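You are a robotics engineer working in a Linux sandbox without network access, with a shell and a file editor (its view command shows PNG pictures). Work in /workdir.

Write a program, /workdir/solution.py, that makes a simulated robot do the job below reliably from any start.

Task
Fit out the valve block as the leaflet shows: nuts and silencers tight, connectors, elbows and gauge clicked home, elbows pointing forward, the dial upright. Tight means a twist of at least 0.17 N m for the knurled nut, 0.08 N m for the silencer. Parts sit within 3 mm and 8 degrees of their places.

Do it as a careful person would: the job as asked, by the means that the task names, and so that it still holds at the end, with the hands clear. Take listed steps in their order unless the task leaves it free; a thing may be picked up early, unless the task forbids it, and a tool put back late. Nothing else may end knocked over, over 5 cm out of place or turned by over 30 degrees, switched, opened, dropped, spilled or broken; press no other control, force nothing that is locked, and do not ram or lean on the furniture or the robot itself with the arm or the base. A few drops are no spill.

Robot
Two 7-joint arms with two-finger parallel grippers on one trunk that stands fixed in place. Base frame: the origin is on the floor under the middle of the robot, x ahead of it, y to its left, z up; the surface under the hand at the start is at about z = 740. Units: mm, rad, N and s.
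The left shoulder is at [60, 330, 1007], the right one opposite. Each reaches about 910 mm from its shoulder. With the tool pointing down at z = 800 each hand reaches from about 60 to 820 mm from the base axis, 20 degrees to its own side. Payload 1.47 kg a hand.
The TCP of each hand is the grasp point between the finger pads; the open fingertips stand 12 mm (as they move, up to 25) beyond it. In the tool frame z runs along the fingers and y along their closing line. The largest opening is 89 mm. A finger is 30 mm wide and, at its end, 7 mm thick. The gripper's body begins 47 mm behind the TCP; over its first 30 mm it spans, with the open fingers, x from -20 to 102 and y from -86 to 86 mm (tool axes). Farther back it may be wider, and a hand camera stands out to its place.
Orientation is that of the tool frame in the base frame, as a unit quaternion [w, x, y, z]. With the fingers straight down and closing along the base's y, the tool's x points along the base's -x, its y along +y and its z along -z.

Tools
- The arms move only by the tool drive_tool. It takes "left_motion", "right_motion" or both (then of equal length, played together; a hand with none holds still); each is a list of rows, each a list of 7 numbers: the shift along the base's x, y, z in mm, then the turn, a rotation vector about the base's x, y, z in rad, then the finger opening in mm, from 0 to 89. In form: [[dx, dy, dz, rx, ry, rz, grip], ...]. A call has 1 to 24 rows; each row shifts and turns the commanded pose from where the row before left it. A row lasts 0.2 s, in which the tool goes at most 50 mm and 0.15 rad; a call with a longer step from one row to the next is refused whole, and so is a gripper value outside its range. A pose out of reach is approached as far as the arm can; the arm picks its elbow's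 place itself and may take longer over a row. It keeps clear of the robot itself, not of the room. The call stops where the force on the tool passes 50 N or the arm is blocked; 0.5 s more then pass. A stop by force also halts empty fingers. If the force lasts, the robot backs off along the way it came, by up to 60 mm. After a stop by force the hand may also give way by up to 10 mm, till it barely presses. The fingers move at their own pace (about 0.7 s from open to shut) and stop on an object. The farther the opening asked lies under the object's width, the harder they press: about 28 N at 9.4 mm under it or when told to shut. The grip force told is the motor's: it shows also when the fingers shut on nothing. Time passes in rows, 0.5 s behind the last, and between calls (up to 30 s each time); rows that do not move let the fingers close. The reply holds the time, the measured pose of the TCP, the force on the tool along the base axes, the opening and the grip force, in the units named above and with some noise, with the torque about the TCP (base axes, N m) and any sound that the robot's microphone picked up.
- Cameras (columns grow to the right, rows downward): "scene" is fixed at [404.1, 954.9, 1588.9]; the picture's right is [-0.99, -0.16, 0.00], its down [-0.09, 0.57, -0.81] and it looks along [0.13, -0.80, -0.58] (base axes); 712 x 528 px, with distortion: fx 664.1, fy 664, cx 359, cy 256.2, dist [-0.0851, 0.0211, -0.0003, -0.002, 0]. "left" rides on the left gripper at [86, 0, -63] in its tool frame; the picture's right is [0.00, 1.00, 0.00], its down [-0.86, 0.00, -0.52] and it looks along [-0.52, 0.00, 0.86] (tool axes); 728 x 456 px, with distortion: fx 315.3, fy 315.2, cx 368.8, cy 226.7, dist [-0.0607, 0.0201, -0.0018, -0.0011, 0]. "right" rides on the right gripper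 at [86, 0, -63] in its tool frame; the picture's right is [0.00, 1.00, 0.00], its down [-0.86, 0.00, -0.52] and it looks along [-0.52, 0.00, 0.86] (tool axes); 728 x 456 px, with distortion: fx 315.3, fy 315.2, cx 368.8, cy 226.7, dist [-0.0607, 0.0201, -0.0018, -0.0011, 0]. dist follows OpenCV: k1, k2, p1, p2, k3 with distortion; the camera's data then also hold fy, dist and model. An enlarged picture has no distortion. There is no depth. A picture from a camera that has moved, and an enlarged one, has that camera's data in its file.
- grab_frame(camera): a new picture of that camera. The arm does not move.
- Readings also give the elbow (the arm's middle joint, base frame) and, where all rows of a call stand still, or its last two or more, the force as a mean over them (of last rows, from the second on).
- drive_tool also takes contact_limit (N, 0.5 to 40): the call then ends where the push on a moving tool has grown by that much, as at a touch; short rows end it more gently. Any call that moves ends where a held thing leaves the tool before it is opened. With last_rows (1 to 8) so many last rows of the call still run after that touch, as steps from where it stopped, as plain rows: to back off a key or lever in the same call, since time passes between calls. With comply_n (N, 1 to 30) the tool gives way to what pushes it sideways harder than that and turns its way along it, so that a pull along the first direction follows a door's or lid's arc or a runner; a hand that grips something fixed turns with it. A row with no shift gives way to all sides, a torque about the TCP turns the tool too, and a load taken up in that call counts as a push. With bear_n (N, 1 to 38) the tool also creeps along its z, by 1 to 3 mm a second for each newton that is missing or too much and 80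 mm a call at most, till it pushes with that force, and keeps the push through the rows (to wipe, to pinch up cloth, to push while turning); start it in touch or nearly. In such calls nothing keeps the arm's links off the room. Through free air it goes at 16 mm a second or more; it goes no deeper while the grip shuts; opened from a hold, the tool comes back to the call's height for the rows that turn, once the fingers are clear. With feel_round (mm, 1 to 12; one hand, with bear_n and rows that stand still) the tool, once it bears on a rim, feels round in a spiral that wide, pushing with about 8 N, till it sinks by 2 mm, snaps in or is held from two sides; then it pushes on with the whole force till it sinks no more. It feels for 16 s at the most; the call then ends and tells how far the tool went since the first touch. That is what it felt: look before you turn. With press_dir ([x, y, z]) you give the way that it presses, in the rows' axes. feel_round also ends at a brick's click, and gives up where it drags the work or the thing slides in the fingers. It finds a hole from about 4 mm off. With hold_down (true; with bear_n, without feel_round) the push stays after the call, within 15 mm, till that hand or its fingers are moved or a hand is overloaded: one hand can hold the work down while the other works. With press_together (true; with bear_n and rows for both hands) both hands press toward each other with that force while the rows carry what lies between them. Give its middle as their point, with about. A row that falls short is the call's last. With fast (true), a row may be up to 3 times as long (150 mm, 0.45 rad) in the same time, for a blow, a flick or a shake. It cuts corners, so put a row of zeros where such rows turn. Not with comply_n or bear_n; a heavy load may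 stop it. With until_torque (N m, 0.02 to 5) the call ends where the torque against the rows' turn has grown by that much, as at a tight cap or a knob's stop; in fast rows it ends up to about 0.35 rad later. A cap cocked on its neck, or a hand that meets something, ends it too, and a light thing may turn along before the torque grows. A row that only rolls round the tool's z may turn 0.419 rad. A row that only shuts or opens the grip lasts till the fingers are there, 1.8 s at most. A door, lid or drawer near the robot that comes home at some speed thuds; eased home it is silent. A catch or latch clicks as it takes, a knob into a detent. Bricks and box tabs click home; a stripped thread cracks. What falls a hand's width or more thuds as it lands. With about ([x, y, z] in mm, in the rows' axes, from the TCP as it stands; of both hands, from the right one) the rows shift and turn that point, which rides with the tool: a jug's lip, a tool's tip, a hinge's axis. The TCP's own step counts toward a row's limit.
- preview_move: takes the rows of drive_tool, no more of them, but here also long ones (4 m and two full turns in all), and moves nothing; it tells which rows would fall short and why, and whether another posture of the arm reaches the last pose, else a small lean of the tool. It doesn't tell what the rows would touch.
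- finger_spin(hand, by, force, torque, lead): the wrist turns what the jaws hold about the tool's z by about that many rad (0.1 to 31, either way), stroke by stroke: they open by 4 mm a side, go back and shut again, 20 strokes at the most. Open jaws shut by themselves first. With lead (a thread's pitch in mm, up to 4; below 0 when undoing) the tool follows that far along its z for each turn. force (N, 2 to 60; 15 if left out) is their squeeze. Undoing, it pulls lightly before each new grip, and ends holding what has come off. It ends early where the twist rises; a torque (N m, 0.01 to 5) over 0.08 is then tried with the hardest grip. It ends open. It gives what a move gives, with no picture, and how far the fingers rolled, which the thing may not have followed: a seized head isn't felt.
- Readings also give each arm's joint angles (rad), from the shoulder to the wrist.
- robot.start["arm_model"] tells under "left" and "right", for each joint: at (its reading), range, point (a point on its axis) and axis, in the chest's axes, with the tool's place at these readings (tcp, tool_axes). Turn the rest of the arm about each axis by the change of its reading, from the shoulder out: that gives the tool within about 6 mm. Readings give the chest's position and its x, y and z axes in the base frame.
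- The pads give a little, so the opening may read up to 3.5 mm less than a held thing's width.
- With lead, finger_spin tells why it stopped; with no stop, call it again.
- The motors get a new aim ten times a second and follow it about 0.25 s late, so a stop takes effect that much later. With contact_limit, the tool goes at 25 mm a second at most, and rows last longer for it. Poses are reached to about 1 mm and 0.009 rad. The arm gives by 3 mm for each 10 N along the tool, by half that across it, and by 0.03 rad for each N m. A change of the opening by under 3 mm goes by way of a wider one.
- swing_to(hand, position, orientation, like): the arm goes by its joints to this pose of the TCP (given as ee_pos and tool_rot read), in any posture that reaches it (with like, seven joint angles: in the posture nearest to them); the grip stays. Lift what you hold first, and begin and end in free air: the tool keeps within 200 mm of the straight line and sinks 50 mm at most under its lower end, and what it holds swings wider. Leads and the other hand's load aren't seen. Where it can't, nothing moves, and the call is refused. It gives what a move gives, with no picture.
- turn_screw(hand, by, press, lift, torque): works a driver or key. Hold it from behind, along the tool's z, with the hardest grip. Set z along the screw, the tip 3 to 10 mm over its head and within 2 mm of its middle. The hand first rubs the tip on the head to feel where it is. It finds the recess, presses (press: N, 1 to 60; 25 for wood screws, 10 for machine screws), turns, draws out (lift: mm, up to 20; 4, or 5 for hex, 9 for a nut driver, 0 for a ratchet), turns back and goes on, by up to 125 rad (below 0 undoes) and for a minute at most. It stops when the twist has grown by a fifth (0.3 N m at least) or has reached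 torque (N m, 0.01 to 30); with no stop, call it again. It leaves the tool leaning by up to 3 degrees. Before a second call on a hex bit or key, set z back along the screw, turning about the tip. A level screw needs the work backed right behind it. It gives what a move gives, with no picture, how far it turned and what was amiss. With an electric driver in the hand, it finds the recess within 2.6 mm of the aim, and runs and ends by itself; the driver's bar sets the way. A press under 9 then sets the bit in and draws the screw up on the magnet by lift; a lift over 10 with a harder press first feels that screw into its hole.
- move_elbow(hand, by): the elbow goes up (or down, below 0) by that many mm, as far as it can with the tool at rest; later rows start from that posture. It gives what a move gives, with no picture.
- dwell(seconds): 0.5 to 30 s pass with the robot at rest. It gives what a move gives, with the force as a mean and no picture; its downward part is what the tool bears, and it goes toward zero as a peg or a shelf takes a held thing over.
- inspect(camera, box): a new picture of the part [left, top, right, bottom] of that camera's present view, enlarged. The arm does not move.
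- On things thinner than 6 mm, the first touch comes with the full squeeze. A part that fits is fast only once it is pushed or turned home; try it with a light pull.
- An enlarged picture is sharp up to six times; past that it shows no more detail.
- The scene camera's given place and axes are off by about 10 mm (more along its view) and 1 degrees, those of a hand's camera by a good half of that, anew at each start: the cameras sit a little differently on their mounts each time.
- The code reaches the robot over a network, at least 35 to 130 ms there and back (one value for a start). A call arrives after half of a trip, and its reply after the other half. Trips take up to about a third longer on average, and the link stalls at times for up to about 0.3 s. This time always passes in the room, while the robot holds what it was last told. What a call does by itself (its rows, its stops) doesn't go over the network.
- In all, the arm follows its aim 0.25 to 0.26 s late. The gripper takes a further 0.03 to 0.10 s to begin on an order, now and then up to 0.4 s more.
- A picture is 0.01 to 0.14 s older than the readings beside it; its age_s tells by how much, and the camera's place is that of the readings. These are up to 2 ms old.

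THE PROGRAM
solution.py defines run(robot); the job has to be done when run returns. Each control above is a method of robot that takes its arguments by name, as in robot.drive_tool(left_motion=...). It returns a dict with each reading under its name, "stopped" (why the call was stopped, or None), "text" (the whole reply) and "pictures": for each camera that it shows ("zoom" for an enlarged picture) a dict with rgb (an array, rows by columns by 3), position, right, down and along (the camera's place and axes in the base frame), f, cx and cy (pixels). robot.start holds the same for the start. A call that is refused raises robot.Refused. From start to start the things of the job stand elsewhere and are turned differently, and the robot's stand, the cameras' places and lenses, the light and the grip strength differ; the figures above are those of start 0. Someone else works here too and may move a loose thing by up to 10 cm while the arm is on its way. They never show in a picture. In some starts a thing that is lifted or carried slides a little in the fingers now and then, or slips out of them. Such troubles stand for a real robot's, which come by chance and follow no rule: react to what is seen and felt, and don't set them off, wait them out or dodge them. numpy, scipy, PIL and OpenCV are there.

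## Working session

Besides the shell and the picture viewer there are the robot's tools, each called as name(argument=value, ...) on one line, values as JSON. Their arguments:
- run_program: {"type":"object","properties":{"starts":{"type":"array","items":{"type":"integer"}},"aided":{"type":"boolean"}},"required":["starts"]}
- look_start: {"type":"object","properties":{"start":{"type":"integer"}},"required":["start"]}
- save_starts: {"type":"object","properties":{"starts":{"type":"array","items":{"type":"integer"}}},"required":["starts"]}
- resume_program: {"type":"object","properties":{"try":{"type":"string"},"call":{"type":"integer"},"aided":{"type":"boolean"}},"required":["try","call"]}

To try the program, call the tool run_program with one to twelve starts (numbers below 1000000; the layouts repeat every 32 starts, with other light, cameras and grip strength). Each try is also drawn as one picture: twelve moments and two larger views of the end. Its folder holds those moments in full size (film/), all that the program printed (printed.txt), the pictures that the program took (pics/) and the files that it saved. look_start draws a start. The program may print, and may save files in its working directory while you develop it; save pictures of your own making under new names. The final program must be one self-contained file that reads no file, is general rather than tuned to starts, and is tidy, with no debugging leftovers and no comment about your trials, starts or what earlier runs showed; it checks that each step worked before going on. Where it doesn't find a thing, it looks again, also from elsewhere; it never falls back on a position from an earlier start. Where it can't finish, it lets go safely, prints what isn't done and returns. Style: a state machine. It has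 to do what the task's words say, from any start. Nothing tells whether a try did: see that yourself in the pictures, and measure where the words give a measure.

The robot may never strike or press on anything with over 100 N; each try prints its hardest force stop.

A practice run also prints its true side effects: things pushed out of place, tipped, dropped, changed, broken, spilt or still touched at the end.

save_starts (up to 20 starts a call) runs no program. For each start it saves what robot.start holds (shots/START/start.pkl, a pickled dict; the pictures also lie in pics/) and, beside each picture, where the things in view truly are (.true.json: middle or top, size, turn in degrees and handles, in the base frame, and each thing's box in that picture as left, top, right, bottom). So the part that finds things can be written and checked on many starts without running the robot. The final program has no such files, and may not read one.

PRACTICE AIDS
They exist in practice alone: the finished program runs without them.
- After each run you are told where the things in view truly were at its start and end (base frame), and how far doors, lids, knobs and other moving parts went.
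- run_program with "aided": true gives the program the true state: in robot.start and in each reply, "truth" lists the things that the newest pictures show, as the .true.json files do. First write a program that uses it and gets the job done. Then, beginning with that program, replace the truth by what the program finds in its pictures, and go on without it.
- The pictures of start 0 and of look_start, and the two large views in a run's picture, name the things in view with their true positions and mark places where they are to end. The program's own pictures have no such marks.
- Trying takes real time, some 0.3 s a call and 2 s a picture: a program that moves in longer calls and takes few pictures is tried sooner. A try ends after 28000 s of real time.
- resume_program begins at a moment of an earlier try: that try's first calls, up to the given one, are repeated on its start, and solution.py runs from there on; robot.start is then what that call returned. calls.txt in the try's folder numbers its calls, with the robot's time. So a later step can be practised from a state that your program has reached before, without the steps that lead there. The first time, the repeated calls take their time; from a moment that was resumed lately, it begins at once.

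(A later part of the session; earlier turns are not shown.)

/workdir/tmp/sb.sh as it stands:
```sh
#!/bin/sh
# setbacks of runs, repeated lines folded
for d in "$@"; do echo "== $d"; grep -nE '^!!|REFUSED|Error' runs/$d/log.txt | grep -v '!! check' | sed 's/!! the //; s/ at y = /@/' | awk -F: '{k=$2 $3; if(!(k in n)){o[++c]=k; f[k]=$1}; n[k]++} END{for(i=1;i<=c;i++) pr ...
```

run_program(starts=[34,36,37,38,39,42,32,43])

```text
start 34: the program ran to its end; ended at 1967 s after 824 calls; force stops 0; side effects: none; picture: runs/026_start34/film.png
truly, at the start (base frame, mm): solenoid coil middle [451.0, 295.0, 757.0], turned -52.0 degrees; solenoid coil middle [575.0, 15.0, 757.0], turned 61.0 degrees; solenoid coil middle [681.0, 168.0, 757.0], turned 9.0 degrees; solenoid coil middle [250.0, 138.0, 757.0], turned -65.0 degrees; knurled nut middle [595.0, -290.0, 746.0], turned -83.0 degrees; coil connector middle [572.0, -332.0, 754.0], turned 82.0 degrees; blue elbow middle [243.0, -100.0, 747.0], turned 54.0 degrees; knurled nut middle [397.0, -74.0, 746.0], turned -56.0 degrees; coil connector middle [485.0, -363.0, 758.0], turned -96.0 degrees; red elbow middle [560.0, -87.0, 747.0], turned -22.0 degrees; knurled nut middle [386.0, -142.0, 746.0], turned 108.0 degrees; coil connector middle [353.0, -339.0, 758.0], turned -23.0 degrees; blue elbow middle [386.0, 150.0, 751.0], turned -61.0 degrees; coil connector middle [543.0, -150.0, 754.0], turned 85.0 degrees; red elbow middle [402.0, -456.0, 750.0], turned 76.0 degrees; silencer middle [488.0, 187.0, 765.0], turned -52.0 degrees
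truly, at the end (base frame, mm): solenoid coil middle [484.0, -8.0, 787.0], turned -90.0 degrees; solenoid coil middle [485.0, -117.0, 787.0], turned -90.0 degrees; solenoid coil middle [485.0, -62.0, 787.0], turned -90.0 degrees; solenoid coil middle [485.0, -171.0, 787.0], turned -90.0 degrees; knurled nut middle [498.0, -171.0, 810.0], turned -82.0 degrees; coil connector middle [468.0, -62.0, 797.0], turned 90.0 degrees; blue elbow middle [428.0, -117.0, 778.0], turned -90.0 degrees; knurled nut middle [498.0, -9.0, 810.0], turned -50.0 degrees; coil connector middle [468.0, -171.0, 797.0], turned -90.0 degrees; red elbow middle [428.0, -63.0, 778.0], turned -90.0 degrees; knurled nut middle [498.0, -63.0, 810.0], turned 101.0 degrees; coil connector middle [469.0, -117.0, 797.0], turned 1.0 degrees; blue elbow middle [428.0, -9.0, 778.0], turned -90.0 degrees; knurled nut middle [498.0, -117.0, 810.0], turned 147.0 degrees; coil connector middle [467.0, -8.0, 797.0], turned -90.0 degrees; red elbow middle [428.0, -171.0, 778.0], turned -90.0 degrees
t 1966 cpu 118 calls 824 effort {'red elbow27': 3, 'red elbow-81': 5} left []

start 36: the program ran to its end; ended at 1996 s after 846 calls; force stops 0; side effects: none; picture: runs/026_start36/film.png
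truly, at the start (base frame, mm): solenoid coil middle [450.0, 10.0, 757.0], turned -10.0 degrees; solenoid coil middle [600.0, -54.0, 757.0], turned 161.0 degrees; solenoid coil middle [675.0, 191.0, 757.0], turned -74.0 degrees; solenoid coil middle [600.0, 230.0, 757.0], turned 180.0 degrees; knurled nut middle [469.0, -424.0, 746.0], turned 167.0 degrees; coil connector middle [721.0, -352.0, 754.0], turned -165.0 degrees; blue elbow middle [555.0, 108.0, 751.0], turned -110.0 degrees; knurled nut middle [600.0, -294.0, 746.0], turned -99.0 degrees; coil connector middle [528.0, -459.0, 758.0], turned 112.0 degrees; red elbow middle [767.0, -98.0, 747.0], turned 42.0 degrees; knurled nut middle [577.0, -156.0, 746.0], turned 143.0 degrees; coil connector middle [696.0, -543.0, 754.0], turned -7.0 degrees; blue elbow middle [784.0, -206.0, 747.0], turned -58.0 degrees; knurled nut middle [424.0, -362.0, 746.0], turned 177.0 degrees; coil connector middle [461.0, -540.0, 754.0], turned -121.0 degrees; red elbow middle [575.0, -232.0, 747.0], turned 82.0 degrees
truly, at the end (base frame, mm): solenoid coil middle [684.0, -216.0, 787.0], turned -89.0 degrees; solenoid coil middle [684.0, -270.0, 787.0], turned -90.0 degrees; solenoid coil middle [685.0, -162.0, 787.0], turned -89.0 degrees; solenoid coil middle [685.0, -109.0, 787.0], turned -90.0 degrees; knurled nut middle [698.0, -271.0, 810.0], turned 179.0 degrees; coil connector middle [669.0, -109.0, 797.0], turned 90.0 degrees; blue elbow middle [628.0, -109.0, 778.0], turned -90.0 degrees; knurled nut middle [698.0, -163.0, 810.0], turned -95.0 degrees; coil connector middle [669.0, -163.0, 797.0], turned -179.0 degrees; red elbow middle [628.0, -163.0, 778.0], turned -91.0 degrees; knurled nut middle [698.0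, -109.0, 810.0], turned 130.0 degrees; coil connector middle [668.0, -270.0, 797.0], turned 0.0 degrees; blue elbow middle [628.0, -217.0, 778.0], turned -91.0 degrees; knurled nut middle [698.0, -217.0, 810.0], turned -169.0 degrees; coil connector middle [667.0, -217.0, 797.0], turned -89.0 degrees; red elbow middle [628.0, -271.0, 778.0], turned -90.0 degrees
t 1996 cpu 103 calls 846 effort {'silencer130': 6, 'blue elbow81': 3, 'blue elbow-27': 3, 'red elbow-81': 3} left []

start 37: the program ran to its end; ended at 2039 s after 881 calls; force stops 0; side effects: none; picture: runs/026_start37/film.png
truly, at the start (base frame, mm): solenoid coil middle [577.0, 200.0, 761.0], turned -123.0 degrees; solenoid coil middle [471.0, 307.0, 757.0], turned -94.0 degrees; solenoid coil middle [383.0, -50.0, 757.0], turned 169.0 degrees; solenoid coil middle [378.0, 148.0, 757.0], turned -15.0 degrees; knurled nut middle [777.0, -438.0, 746.0], turned 119.0 degrees; coil connector middle [537.0, -186.0, 754.0], turned -19.0 degrees; blue elbow middle [589.0, -264.0, 747.0], turned -132.0 degrees; knurled nut middle [523.0, 7.0, 746.0], turned 167.0 degrees; coil connector middle [401.0, -336.0, 754.0], turned 39.0 degrees; red elbow middle [490.0, 217.0, 751.0], turned -108.0 degrees; knurled nut middle [677.0, -313.0, 750.0], turned -156.0 degrees; coil connector middle [438.0, -448.0, 754.0], turned -175.0 degrees; blue elbow middle [581.0, -318.0, 751.0], turned 123.0 degrees; knurled nut middle [574.0, -460.0, 746.0], turned -157.0 degrees; coil connector middle [398.0, -200.0, 754.0], turned 27.0 degrees; red elbow middle [714.0, 96.0, 747.0], turned -26.0 degrees
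truly, at the end (base frame, mm): solenoid coil middle [634.0, -63.0, 787.0], turned -90.0 degrees; solenoid coil middle [634.0, -9.0, 787.0], turned -90.0 degrees; solenoid coil middle [635.0, -171.0, 787.0], turned -90.0 degrees; solenoid coil middle [634.0, -117.0, 787.0], turned -90.0 degrees; knurled nut middle [648.0, -117.0, 810.0], turned 116.0 degrees; coil connector middle [617.0, -9.0, 797.0], turned -1.0 degrees; blue elbow middle [578.0, -9.0, 778.0], turned -90.0 degrees; knurled nut middle [648.0, -9.0, 810.0], turned 141.0 degrees; coil connector middle [618.0, -117.0, 797.0], turned 90.0 degrees; red elbow middle [578.0, -63.0, 778.0], turned -90.0 degrees; knurled nut middle [648.0, -63.0, 810.0], turned -157.0 degrees; coil connector middle [619.0, -171.0, 797.0], turned 180.0 degrees; blue elbow middle [578.0, -117.0, 778.0], turned -90.0 degrees; knurled nut middle [648.0, -171.0, 810.0], turned 174.0 degrees; coil connector middle [618.0, -63.0, 797.0], turned -1.0 degrees; red elbow middle [578.0, -171.0, 778.0], turned -90.0 degrees
t 2038 cpu 110 calls 881 effort {'blue elbow81': 3, 'red elbow27': 3, 'blue elbow-27': 3, 'red elbow-81': 3, 'gauge130': 4} left []

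start 38: the program ran to its end; ended at 1909 s after 763 calls; force stops 0; side effects: none; picture: runs/026_start38/film.png
truly, at the start (base frame, mm): solenoid coil middle [522.0, 258.0, 757.0], turned 28.0 degrees; solenoid coil middle [471.0, 168.0, 761.0], turned 86.0 degrees; solenoid coil middle [375.0, 225.0, 757.0], turned 154.0 degrees; solenoid coil middle [429.0, -122.0, 757.0], turned 35.0 degrees; knurled nut middle [598.0, -136.0, 746.0], turned -18.0 degrees; coil connector middle [600.0, -270.0, 754.0], turned 105.0 degrees; blue elbow middle [620.0, -36.0, 747.0], turned -12.0 degrees; knurled nut middle [303.0, -413.0, 746.0], turned 21.0 degrees; coil connector middle [321.0, -309.0, 754.0], turned 92.0 degrees; red elbow middle [302.0, -151.0, 747.0], turned -101.0 degrees; knurled nut middle [550.0, -504.0, 746.0], turned 80.0 degrees; coil connector middle [287.0, -350.0, 754.0], turned 102.0 degrees; blue elbow middle [550.0, 149.0, 751.0], turned 66.0 degrees; knurled nut middle [638.0, -403.0, 746.0], turned 88.0 degrees; coil connector middle [439.0, -298.0, 754.0], turned 16.0 degrees; red elbow middle [295.0, -250.0, 747.0], turned -28.0 degrees
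truly, at the end (base frame, mm): solenoid coil middle [534.0, -59.0, 787.0], turned -90.0 degrees; solenoid coil middle [534.0, -167.0, 787.0], turned -90.0 degrees; solenoid coil middle [535.0, -113.0, 787.0], turned -90.0 degrees; solenoid coil middle [534.0, -221.0, 787.0], turned -91.0 degrees; knurled nut middle [548.0, -59.0, 810.0], turned -21.0 degrees; coil connector middle [518.0, -59.0, 797.0], turned -90.0 degrees; blue elbow middle [478.0, -167.0, 778.0], turned -90.0 degrees; knurled nut middle [548.0, -167.0, 810.0], turned 39.0 degrees; coil connector middle [518.0, -167.0, 797.0], turned 90.0 degrees; red elbow middle [478.0, -113.0, 778.0], turned -90.0 degrees; knurled nut middle [548.0, -221.0, 810.0], turned 85.0 degrees; coil connector middle [518.0, -221.0, 797.0], turned 89.0 degrees; blue elbow middle [478.0, -59.0, 778.0], turned -90.0 degrees; knurled nut middle [548.0, -113.0, 810.0], turned 101.0 degrees; coil connector middle [519.0, -113.0, 797.0], turned -1.0 degrees; red elbow middle [478.0, -221.0, 778.0], turned -90.0 degrees
t 1909 cpu 99 calls 763 effort {'blue elbow-27': 3, 'red elbow-81': 3} left []

start 39: the program ran to its end; ended at 2105 s after 918 calls; force stops 0; side effects: none; picture: runs/026_start39/film.png
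truly, at the start (base frame, mm): solenoid coil middle [546.0, -150.0, 757.0], turned 152.0 degrees; solenoid coil middle [388.0, -3.0, 757.0], turned 45.0 degrees; solenoid coil middle [415.0, 68.0, 757.0], turned -109.0 degrees; solenoid coil middle [498.0, 186.0, 757.0], turned -100.0 degrees; knurled nut middle [763.0, -234.0, 746.0], turned -1.0 degrees; coil connector middle [396.0, -514.0, 754.0], turned 162.0 degrees; blue elbow middle [660.0, -21.0, 757.0], turned 51.0 degrees; knurled nut middle [720.0, -403.0, 746.0], turned 29.0 degrees; coil connector middle [719.0, -561.0, 754.0], turned 179.0 degrees; red elbow middle [731.0, -24.0, 747.0], turned -95.0 degrees; knurled nut middle [477.0, -563.0, 746.0], turned 43.0 degrees; coil connector middle [551.0, -281.0, 754.0], turned 94.0 degrees; blue elbow middle [534.0, -58.0, 747.0], turned 147.0 degrees; knurled nut middle [733.0, -186.0, 746.0], turned -10.0 degrees; coil connector middle [611.0, -555.0, 754.0], turned -71.0 degrees; red elbow middle [548.0, -530.0, 751.0], turned 110.0 degrees
truly, at the end (base frame, mm): solenoid coil middle [635.0, -271.0, 787.0], turned -90.0 degrees; solenoid coil middle [635.0, -217.0, 787.0], turned -90.0 degrees; solenoid coil middle [635.0, -163.0, 787.0], turned -90.0 degrees; solenoid coil middle [635.0, -109.0, 787.0], turned -90.0 degrees; knurled nut middle [648.0, -163.0, 810.0], turned -19.0 degrees; coil connector middle [619.0, -163.0, 797.0], turned -180.0 degrees; blue elbow middle [578.0, -109.0, 778.0], turned -90.0 degrees; knurled nut middle [648.0, -217.0, 810.0], turned 30.0 degrees; coil connector middle [619.0, -271.0, 797.0], turned 179.0 degrees; red elbow middle [578.0, -163.0, 778.0], turned -90.0 degrees; knurled nut middle [648.0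, -271.0, 810.0], turned -22.0 degrees; coil connector middle [618.0, -109.0, 797.0], turned 90.0 degrees; blue elbow middle [578.0, -217.0, 778.0], turned -90.0 degrees; knurled nut middle [648.0, -109.0, 810.0], turned -17.0 degrees; coil connector middle [619.0, -217.0, 797.0], turned -91.0 degrees; red elbow middle [578.0, -271.0, 778.0], turned -90.0 degrees
t 2105 cpu 138 calls 918 effort {'nut-81': 7, 'blue elbow81': 4, 'red elbow27': 3, 'blue elbow-27': 6, 'red elbow-81': 3} left []

start 42: the program ran to its end; ended at 4618 s after 1397 calls; force stops 0; side effects: none; picture: runs/026_start42/film.png
truly, at the start (base frame, mm): solenoid coil middle [424.0, 132.0, 757.0], turned -93.0 degrees; solenoid coil middle [731.0, 19.0, 757.0], turned 15.0 degrees; solenoid coil middle [778.0, 190.0, 757.0], turned -86.0 degrees; solenoid coil middle [563.0, 194.0, 761.0], turned 161.0 degrees; knurled nut middle [378.0, -191.0, 746.0], turned 59.0 degrees; coil connector middle [557.0, -442.0, 754.0], turned 53.0 degrees; blue elbow middle [644.0, 80.0, 748.0], turned -169.0 degrees; knurled nut middle [734.0, -143.0, 746.0], turned -73.0 degrees; coil connector middle [743.0, -292.0, 754.0], turned 104.0 degrees; red elbow middle [449.0, -399.0, 757.0], turned 163.0 degrees; knurled nut middle [404.0, -52.0, 746.0], turned 34.0 degrees; coil connector middle [695.0, -222.0, 754.0], turned 173.0 degrees; blue elbow middle [380.0, 58.0, 747.0], turned -179.0 degrees; knurled nut middle [642.0, -440.0, 746.0], turned 82.0 degrees; coil connector middle [736.0, -54.0, 754.0], turned 20.0 degrees; red elbow middle [529.0, -88.0, 747.0], turned -141.0 degrees
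truly, at the end (base frame, mm): solenoid coil middle [635.0, -63.0, 787.0], turned -90.0 degrees; solenoid coil middle [634.0, -117.0, 787.0], turned -90.0 degrees; solenoid coil middle [634.0, -9.0, 787.0], turned -90.0 degrees; solenoid coil middle [635.0, -171.0, 787.0], turned -89.0 degrees; knurled nut middle [648.0, -117.0, 810.0], turned 31.0 degrees; coil connector middle [618.0, -171.0, 797.0], turned 90.0 degrees; blue elbow middle [578.0, -117.0, 778.0], turned -90.0 degrees; knurled nut middle [648.0, -63.0, 810.0], turned -80.0 degrees; coil connector middle [618.0, -117.0, 797.0], turned 0.0 degrees; red elbow middle [578.0, -171.0, 778.0], turned -90.0 degrees; knurled nut middle [648.0, -9.0, 810.0], turned -1.0 degrees; coil connector middle [619.0, -63.0, 797.0], turned 1.0 degrees; blue elbow middle [578.0, -9.0, 778.0], turned -90.0 degrees; knurled nut middle [648.0, -171.0, 810.0], turned -142.0 degrees; coil connector middle [617.0, -9.0, 797.0], turned 1.0 degrees; red elbow middle [578.0, -63.0, 778.0], turned -90.0 degrees
t 4618 cpu 227 calls 1397 effort {'coil81': 6, 'nut-81': 25, 'red elbow27': 3, 'blue elbow-27': 6, 'red elbow-81': 3, 'gauge130': 3} left ['nut at y = -81']

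start 32: the program ran to its end; ended at 2052 s after 839 calls; force stops 0; side effects: none; picture: runs/026_start32/film.png
truly, at the start (base frame, mm): solenoid coil middle [550.0, 242.0, 757.0], turned 46.0 degrees; solenoid coil middle [751.0, -59.0, 757.0], turned -166.0 degrees; solenoid coil middle [550.0, 77.0, 761.0], turned 97.0 degrees; solenoid coil middle [586.0, 0.0, 757.0], turned 10.0 degrees; knurled nut middle [594.0, -444.0, 750.0], turned -141.0 degrees; coil connector middle [596.0, -253.0, 754.0], turned 47.0 degrees; blue elbow middle [447.0, 88.0, 747.0], turned -148.0 degrees; knurled nut middle [451.0, -414.0, 746.0], turned 151.0 degrees; coil connector middle [513.0, -441.0, 758.0], turned -109.0 degrees; red elbow middle [457.0, -313.0, 747.0], turned -25.0 degrees; knurled nut middle [754.0, -493.0, 746.0], turned -137.0 degrees; coil connector middle [830.0, -419.0, 754.0], turned 65.0 degrees; blue elbow middle [734.0, 88.0, 754.0], turned 0.0 degrees; knurled nut middle [615.0, -508.0, 746.0], turned -115.0 degrees; coil connector middle [484.0, -505.0, 754.0], turned -135.0 degrees; red elbow middle [451.0, -259.0, 747.0], turned -93.0 degrees
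truly, at the end (base frame, mm): solenoid coil middle [685.0, -59.0, 787.0], turned -91.0 degrees; solenoid coil middle [685.0, -221.0, 787.0], turned -90.0 degrees; solenoid coil middle [684.0, -113.0, 787.0], turned -89.0 degrees; solenoid coil middle [684.0, -166.0, 787.0], turned -90.0 degrees; knurled nut middle [698.0, -113.0, 810.0], turned -48.0 degrees; coil connector middle [668.0, -58.0, 797.0], turned 90.0 degrees; blue elbow middle [628.0, -59.0, 778.0], turned -90.0 degrees; knurled nut middle [698.0, -59.0, 810.0], turned 162.0 degrees; coil connector middle [667.0, -166.0, 797.0], turned -90.0 degrees; red elbow middle [628.0, -221.0, 778.0], turned -90.0 degrees; knurled nut middle [698.0, -167.0, 810.0], turned -125.0 degrees; coil connector middle [668.0, -113.0, 797.0], turned 90.0 degrees; blue elbow middle [628.0, -167.0, 778.0], turned -90.0 degrees; knurled nut middle [698.0, -221.0, 810.0], turned -125.0 degrees; coil connector middle [668.0, -221.0, 797.0], turned -91.0 degrees; red elbow middle [628.0, -113.0, 778.0], turned -90.0 degrees
t 2052 cpu 105 calls 839 effort {'blue elbow-27': 3} left []

start 43: the program ran to its end; ended at 1870 s after 718 calls; force stops 0; side effects: none; picture: runs/026_start43/film.png
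truly, at the start (base frame, mm): solenoid coil middle [703.0, 173.0, 757.0], turned 101.0 degrees; solenoid coil middle [484.0, 39.0, 757.0], turned -93.0 degrees; solenoid coil middle [588.0, 272.0, 757.0], turned -85.0 degrees; solenoid coil middle [688.0, 67.0, 757.0], turned -31.0 degrees; knurled nut middle [354.0, -197.0, 746.0], turned -118.0 degrees; coil connector middle [720.0, -347.0, 754.0], turned -145.0 degrees; blue elbow middle [655.0, -2.0, 747.0], turned -165.0 degrees; knurled nut middle [719.0, -256.0, 746.0], turned 33.0 degrees; coil connector middle [339.0, -262.0, 754.0], turned -176.0 degrees; red elbow middle [364.0, 70.0, 747.0], turned -29.0 degrees; knurled nut middle [485.0, -343.0, 750.0], turned -64.0 degrees; coil connector middle [699.0, -142.0, 754.0], turned -73.0 degrees; blue elbow middle [403.0, -294.0, 757.0], turned -7.0 degrees; knurled nut middle [448.0, -468.0, 746.0], turned -180.0 degrees; coil connector middle [660.0, -70.0, 754.0], turned -143.0 degrees; red elbow middle [502.0, -453.0, 747.0], turned 174.0 degrees
truly, at the end (base frame, mm): solenoid coil middle [584.0, -62.0, 787.0], turned -90.0 degrees; solenoid coil middle [585.0, -171.0, 787.0], turned -90.0 degrees; solenoid coil middle [585.0, -9.0, 787.0], turned -90.0 degrees; solenoid coil middle [584.0, -117.0, 787.0], turned -89.0 degrees; knurled nut middle [598.0, -9.0, 810.0], turned -96.0 degrees; coil connector middle [569.0, -171.0, 797.0], turned -90.0 degrees; blue elbow middle [528.0, -9.0, 778.0], turned -90.0 degrees; knurled nut middle [598.0, -63.0, 810.0], turned 67.0 degrees; coil connector middle [567.0, -117.0, 797.0], turned 180.0 degrees; red elbow middle [528.0, -63.0, 778.0], turned -89.0 degrees; knurled nut middle [598.0, -117.0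, 810.0], turned -57.0 degrees; coil connector middle [567.0, -62.0, 797.0], turned 0.0 degrees; blue elbow middle [528.0, -117.0, 778.0], turned -90.0 degrees; knurled nut middle [598.0, -171.0, 810.0], turned -149.0 degrees; coil connector middle [568.0, -9.0, 797.0], turned 0.0 degrees; red elbow middle [528.0, -171.0, 778.0], turned -90.0 degrees
t 1870 cpu 95 calls 718 effort {'blue elbow-27': 3} left []
```

```bash
cd /workdir; ls runs | tail -20; N=20 tmp/sb.sh 026_start42
```

```text
024_start16
024_start17
024_start18
024_start19
024_start20
024_start21
025_start1
025_start13
025_start16
025_start17
025_start19
025_start21
026_start32
026_start34
026_start36
026_start37
026_start38
026_start39
026_start42
026_start43
== 026_start42
245 coil@81 the part does not sit in the fingers as it should x3
757 nut@-81 the right arm was stopped in row 16 (right hand) 
841 nut@-81 the part does not get tight x8
852 nut@-81 the part is not where it was 
1833 blue elbow@-27 the part is not where it was 
2174 gauge@130 the part does not go in 
2314 !! Not done the nut@-81. 
```

```bash
cd /workdir; cat tmp/lg.sh; grep -n "nut@-81" runs/026_start42/log.txt | head -80 | cut -c1-200
```

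```text
#!/bin/sh
sed -n "$2" runs/$1/log.txt | sed 's/ the [a-z ]* at y = -\?[0-9]* call/ call/; s/ cpu [0-9]*//; s/contact_limit/cl/; s/  */ /g; s/\[ /[/g; s/ q7 [-0-9.]*//; s/ q \[[^]]*\] room [-0-9]*//; s/ Tz [-0-9.]*//' | cut -c1-${W:-200}
```

```bash
cd /workdir; cat src/p_job.py
```

```text
# ------------------------------------------------------------------------------------ the job

PATIENCE = 24           # moves and setbacks at one seat, after which it is left


class Job:
    """The state machine. Each state is a method that gives the next state, or raises Setback."""

    def __init__(self, robot):
        self.world = World()
        self.pilot = Pilot(robot, self.world)
        self.scout = Scout(self.world, self.pilot)
        self.planner = Planner(self.world, self.pilot)
        self.seats, self.seat = [], None
        self.part, self.move = None, None
        self.held = None            # the part's pose in the tool frame, while it is in the hand
        self.goal = None            # where it is to go, as last seen
        self.misses = 0             # tries at that goal
        self.trail = []             # where the part in work has been, the latest first
        self.trouble = []           # where parts could not be taken
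        self.effort = collections.Counter()

    def run(self):
        state = self.survey
        while state:
            try:
                state = state()
            except Setback as setback:
                print(f"{self.seat or 'the bench'}: {setback}")
                self.effort[self.seat] += 1
                state = self.recover if self.effort[self.seat] < PATIENCE + 8 else None
        for missing in [seat for seat in self.seats if not seat.part] if self.seats else ["the whole job"]:
            print(f"Not done: {missing}.")

    @property
    def arm(self):
        return self.move.arm

    @property
    def load(self):
        return None if self.held is None else apply(self.held, self.part.kind.points)

    @property
    def height(self):
        """Of the part in the hand, over its goal."""
        return (self.arm.pose @ self.held)[2, 3] - self.goal[2, 3]

    def tool_at(self, height):
        """The tool's pose that has the part in the hand so high over its goal."""
        return raised(self.goal, height) @ inverse(self.held)

    def failures(self, place):
        return sum(norm(place - spot) < 15 for spot in self.trouble)

    def check_hold(self):
        if not -4.5 < self.arm.opening - self.move.width < 3:
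            raise Setback("the part slipped in the fingers")

    def descend(self, tool):
        """Brings the empty fingers down beside the part. They may just graze the ground."""
        if self.arm.drive(tool, 5, contact_limit=5):
            if self.arm.pose[2, 3] > tool[2, 3] + 2:
                raise Setback("a finger met something on the way down")
            self.arm.drive(raised(self.arm.pose, 0.7), 5)

    def let_go(self):
        self.part.pose, self.part.level = self.arm.pose @ self.held, False
        self.world.parts.append(self.part)
        self.held = None
        self.arm.set_grip(max(self.move.width, self.arm.opening) + 2 * self.move.gaps[1])

    def seen_seated(self, part, seat, views):
        """Whether a part is seen to sit at its seat. In doubt, it is looked at from other sides."""
        others = self.world.items(without=[part])
        for attempt in range(3):
            views = self.scout.close_views(part.heart, 2) if attempt else views
            if views:
                fit = fit_part(part.kind, part.pose, views, (3, 2, 1.3, 0.8, 0.5), SEATED_SPREAD, 300, others)
                apart, turned = difference(part.kind, fit.pose, frame(seat.pose[:3, :3], part.pose[:3, 3]))
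                if fit.support > 0.55 and apart < 2.5 and turned < 0.1:
                    part.pose = seat.place @ turn(heading((inverse(seat.place) @ fit.pose)[:3, 0]) * Z)
                    return True
        return False

    # Finding a part and taking it.

    def survey(self):
        self.scout.survey()
        return self.read

    def read(self):
        self.seats = leaflet_steps(self.scout.read_leaflet())
        return self.choose

    def choose(self):
        """Takes up the next seat, with the part in work or else the leftmost that gave no trouble.

        Till the coils are on, the parts that they would hem in are brought into the open.
        """
        self.seat = next((seat for seat in self.seats if not seat.part and self.effort[seat] < PATIENCE
                          and (not seat.carrier or seat.carrier.part)), None)
        if not self.seat:
            return self.review
        self.effort[self.seat] += 1
        parts = self.world.loose(self.seat.kind)
        if not parts:
            return self.search
        self.part = min(parts, key=lambda part: (not self.seat.has_entered(part.pose), self.failures(part.heart),
                                                 all(norm(part.heart - place) > 40 for place in self.trail[:1]),
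                                                 -part.heart[1]))
        early = self.seat.kind.shape in (SILENCER, COIL) and self.effort[self.seat] < PATIENCE / 2
        if early and not self.seat.has_entered(self.part.pose):
            untried = [part for part in self.world.loose() if not self.failures(part.heart)]
            self.part = self.planner.soon_hemmed_in(untried, self.seats) or self.part
        return self.examine

    def search(self):
        self.scout.search(self.seat.kind, self.trail[:2])
        if not self.world.loose(self.seat.kind):
            raise Setback("no such part is in sight")
        return self.choose

    def examine(self):
        """Measures the part from close by, and plans the next move."""
        place = self.part.heart
        self.trail = [place]
        views = self.scout.close_views(place, 2 if self.part.kind.holes or not self.part.level else 1)
        part = self.world.update(views, place, 70, self.part) if views else self.part
        if not part:
            print(f"{self.seat}: the part is not where it was")
            return self.search if self.world.lacks(self.seat.kind) else self.choose
        self.move = self.planner.plan(part, self.seat, self.failures(place))
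        if not self.move:
            self.trouble.append(place)
            raise Setback("there is no way to take the part")
        self.part = self.move.part
        return self.approach

    def approach(self):
        """Brings the fingers over the part, and makes sure that it is still there."""
        part, move, arm = self.part, self.move, self.arm
        tool = part.pose @ move.tool
        self.trouble.append(part.heart)
        arm.set_grip(move.width + 2 * move.gaps[0])
        self.pilot.come_over(arm, tool)
        self.pilot.glide(arm, raised(tool, self.world.headroom(tool, arm.grip)))
        self.trouble.pop()
        view = arm.picture(part.heart, 80)
        spread = (1.5, 1.5, 0.4, 0.002, 0.002, 0.06) if part.level else (1, 1, 0.6, 0.03, 0.03, 0.06)
        fit = fit_part(part.kind, part.pose, [view], (2, 1.3, 0.8, 0.5), spread, 200, self.world.items(without=[part]))
        if fit.in_sight > 0.12:
            apart, turned = difference(part.kind, fit.pose, part.pose)
            if fit.support < 0.55 or apart > 3.5 or turned > 0.2:
                raise Setback("the part does not lie as it did")
            part.pose = fit.pose
        self.pilot.glide(arm, raised(part.pose @ move.tool, arm.aim[2, 3] - tool[2, 3]), 0.5)
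        return self.slide if move.purpose in ("push", "drag") else self.grasp

    def slide(self):
        """Slides the part out from where it cannot be gripped, before the shut fingertips or under them."""
        part, move, arm = self.part, self.move, self.arm
        tool, way = part.pose @ move.tool, (move.goal - part.pose)[:3, 3] * (1, 1, 0)
        self.trouble.append(part.heart)
        if move.purpose == "drag":
            arm.drive(raised(tool, -5), 2, contact_limit=2)
            arm.drive(shift(*way) @ arm.aim, 3, **arm.bearing(4))
        else:
            self.descend(tool)
            arm.drive(shift(*way) @ arm.aim, 4, contact_limit=8)
        part.pose = shift(*(arm.pose - tool)[:2, 3]) @ part.pose
        arm.drive(shift(*-2 * unit(way)) @ arm.aim, 4)
        self.trail.insert(0, part.heart)
        self.pilot.leave(arm)
        return self.choose

    def grasp(self):
        part, move, arm = self.part, self.move, self.arm
        tool = part.pose @ move.tool
        self.trouble.append(part.heart)
        self.descend(tool)
        arm.set_grip(0)
        if not -4 < arm.opening - move.width < 1.5:
            arm.set_grip(move.width + 2 * move.gaps[0])
            raise Setback("the fingers did not close on the part as they should")
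        self.trouble.pop()
        self.world.parts.remove(part)
        self.held = shift(*apply(inverse(arm.pose), tool[:3, 3]) * (1, 0, 1)) @ inverse(move.tool)
        self.goal, self.misses = move.goal, 0
        if part.heart[0] < BLOCK_FRONT and (forward := self.world.overhang(apply(arm.pose, self.load))):
            arm.drive(shift(-forward - 1, 0, 2) @ arm.aim, 3, contact_limit=8)
        if move.purpose == "fit" and self.seat.has_entered(part.pose):
            return self.reseat
        return self.carry

    # Bringing it to its goal.

    def carry(self):
        hover = self.tool_at(self.move.entry + 15)
        self.pilot.lift(self.arm, self.load)
        self.check_hold()
        self.pilot.carry(self.arm, hover, self.load)
        self.check_hold()
        self.pilot.glide(self.arm, hover)
        self.check_hold()
        return self.set_down if self.move.purpose == "ground" else self.aim

    def set_down(self):
        self.arm.drive(self.tool_at(-12), 2, contact_limit=3)
        return self.release

    def aim(self):
        """Measures, in one picture, how the part sits in the fingers and where its goal is."""
        arm, move, kind = self.arm, self.move, self.part.kind
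        view = arm.picture((apply(arm.pose @ self.held, kind.shape.centre) + self.goal[:3, 3]) / 2, 120)
        fit = fit_in_hand(kind, self.held, view, move.width)
        if fit.support < 0.5:
            raise Setback("the part does not sit in the fingers as it should")
        self.held = inverse(view.tool) @ fit.pose
        blockers = [(finger_shape(move.width), view.tool), (kind.shape, fit.pose)] + [part.item for part in self.world.parts]
        on_coil = move.purpose == "fit" and self.seat.carrier and self.seat.joint == "click"
        shape, pose = self.seat.carrier.part.item if on_coil else (FIXTURE, HERE)
        fit = fit_edges(shape, pose, [view], (1.5, 1, 0.6, 0.4), (1, 1, 0.3, 0.001, 0.001, 0.03 if on_coil else 0.002),
                        300 if on_coil else 1500, [item for item in blockers if item[1] is not pose])
        self.goal = fit.pose @ inverse(pose) @ move.goal
        return self.lower

    def lower(self):
        """Lets the part down till it touches, and feels for the hole if it stays on the rim."""
        arm, move = self.arm, self.move
        self.pilot.glide(arm, self.tool_at(move.entry + 3), 0.4)
        self.check_hold()
        arm.heard = ""
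        arm.drive(self.tool_at(-2), 2, contact_limit=4)
        self.check_hold()
        joint = self.seat.joint if move.purpose == "fit" else "slide"
        home, before = move.entry - 0.5 if joint == "screw" else 1.5, math.inf
        while home < self.height < before - 2 and not arm.heard:
            before = self.height
            arm.rest(2, feel_round=4, **arm.bearing(20 if joint == "click" else 9))
            self.check_hold()
        astray = norm((arm.pose @ self.held - self.goal)[:2, 3]) > 4.5
        if astray or self.height > home + (0.3 if joint == "screw" else 1):
            raise Setback("the part does not go in")
        self.seat.fast = False
        return {"slide": self.release, "click": self.click, "screw": self.screw}[joint]

    def reseat(self):
        """Goes on with a part that was found partly home, without drawing it out."""
        self.goal = frame(self.goal[:3, :3], np.r_[self.part.pose[:2, 3], self.goal[2, 3]])
        if self.seat.joint == "screw":
            return self.tighten
        self.arm.heard = ""
        if self.arm.drive(self.tool_at(self.height), 2, until_torque=0.3):
            raise Setback("the part cannot be turned")
        self.arm.drive(self.tool_at(-2), 2, contact_limit=4)
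        return self.click if self.seat.joint == "click" else self.release

    def click(self):
        """Pushes till the part is heard to snap in."""
        for force in (12, 20, 30, None):
            if self.arm.heard:
                self.seat.fast = self.arm.heard.endswith("snap")
            if self.seat.fast:
                return self.release
            if force:
                self.arm.rest(5, **self.arm.bearing(force))
        raise Setback("the part does not click home")

    def screw(self):
        """Starts the thread without letting go."""
        arm = self.arm
        axis = (arm.pose @ self.held)[:3, 3]
        arm.drive([nudge(arm.pose, np.r_[0, 0, 0, -angle * Z], axis) for angle in np.linspace(0, FIRST_TURN, 19)[1:]],
                  10, **arm.bearing(5))
        return self.tighten

    def tighten(self):
        """Spins the part down with the fingers along its axis, till the twist is reached."""
        arm, seat = self.arm, self.seat
        hold, height = seat.kind.holds[0], self.height
        self.let_go()

        def centred(over):
            upright = align(arm.pose[:3, 2], -Z) @ arm.pose
            tip = (hold.middle[2] - hold.depths[0] + fingertip(hold.width) + max(over, 2.5)) * Z
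            return self.pilot.within_reach(arm, frame(upright[:3, :3], self.goal[:3, 3] + tip))

        self.pilot.glide(arm, centred(height))
        for portion in range(7):
            arm.roll_to(-FIRST_TURN / 2)
            self.pilot.glide(arm, centred(height - 2 * portion - 1), 0.6)
            if "rose" in arm.spin(12, seat.torque):
                return self.check
            if arm.opening < hold.width - 5:
                break
        raise Setback("the part does not get tight")

    def release(self):
        self.let_go()
        if self.move.purpose == "fit":
            return self.check
        self.part.level = True
        self.trail.insert(0, self.part.heart)
        self.pilot.leave(self.arm)
        return self.choose

    def check(self):
        """Sees that the part sits where it belongs."""
        part, seat = self.part, self.seat
        part.pose = frame(seat.place[:3, :3], self.goal[:3, 3])
        self.trail = [part.heart]
        self.pilot.leave(self.arm)
        self.arm.set_grip(WIDEST)
        if not self.seen_seated(part, seat, [self.arm.picture(part.heart, 110)]):
            raise Setback("the part does not sit as it should")
        part.seat, seat.part, self.trail = seat, part, []
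        return self.choose

    # Setbacks, and the end.

    def recover(self):
        """Gets the hands into free air, and goes on from what they hold."""
        if not self.seats:
            return self.survey if self.world.leaflet is None else self.read
        if self.held is None:
            for arm in self.pilot.arms:
                self.pilot.get_free(arm)
            return self.choose
        self.arm.rest(3)
        if self.arm.opening < 2:
            self.trail.insert(0, (self.arm.pose @ self.held)[:3, 3])
            self.held = None
            self.arm.drive(raised(self.arm.pose, 25), 8, contact_limit=10)
            self.pilot.leave(self.arm)
            return self.search
        self.misses += 1
        if self.misses > 4:
            self.arm.drive(raised(self.arm.pose, -200), 8, contact_limit=3)
            self.let_go()
            return self.recover
        if self.misses > 2 or not -4.5 < self.arm.opening - self.move.width < 3:
            self.move = self.planner.put_down(self.move) or self.move
            self.move.width, self.goal = round(self.arm.opening) + 1, self.move.goal
        return self.carry

    def review(self):
        """Looks over all that is fitted once more."""
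        self.effort[None] += 1
        views = [self.scout.view_by_either(np.array([0.0, y, 15]), 200, (240, 280), facing((0, y, 15), (-0.5, 0, 0.87)))
                 for y in (70, -70)]
        amiss = [seat for seat in self.seats if seat.part and self.effort[None] < 6
                 and not self.seen_seated(seat.part, seat, list(filter(None, views)))]
        for seat in amiss:
            print(f"{seat}: the part no longer sits as it should")
            seat.part.seat, seat.part = None, None
        return self.choose if amiss else self.finish

    def finish(self):
        for arm in self.pilot.arms:
            self.pilot.park(arm)


def run(robot):
    Job(robot).run()
```

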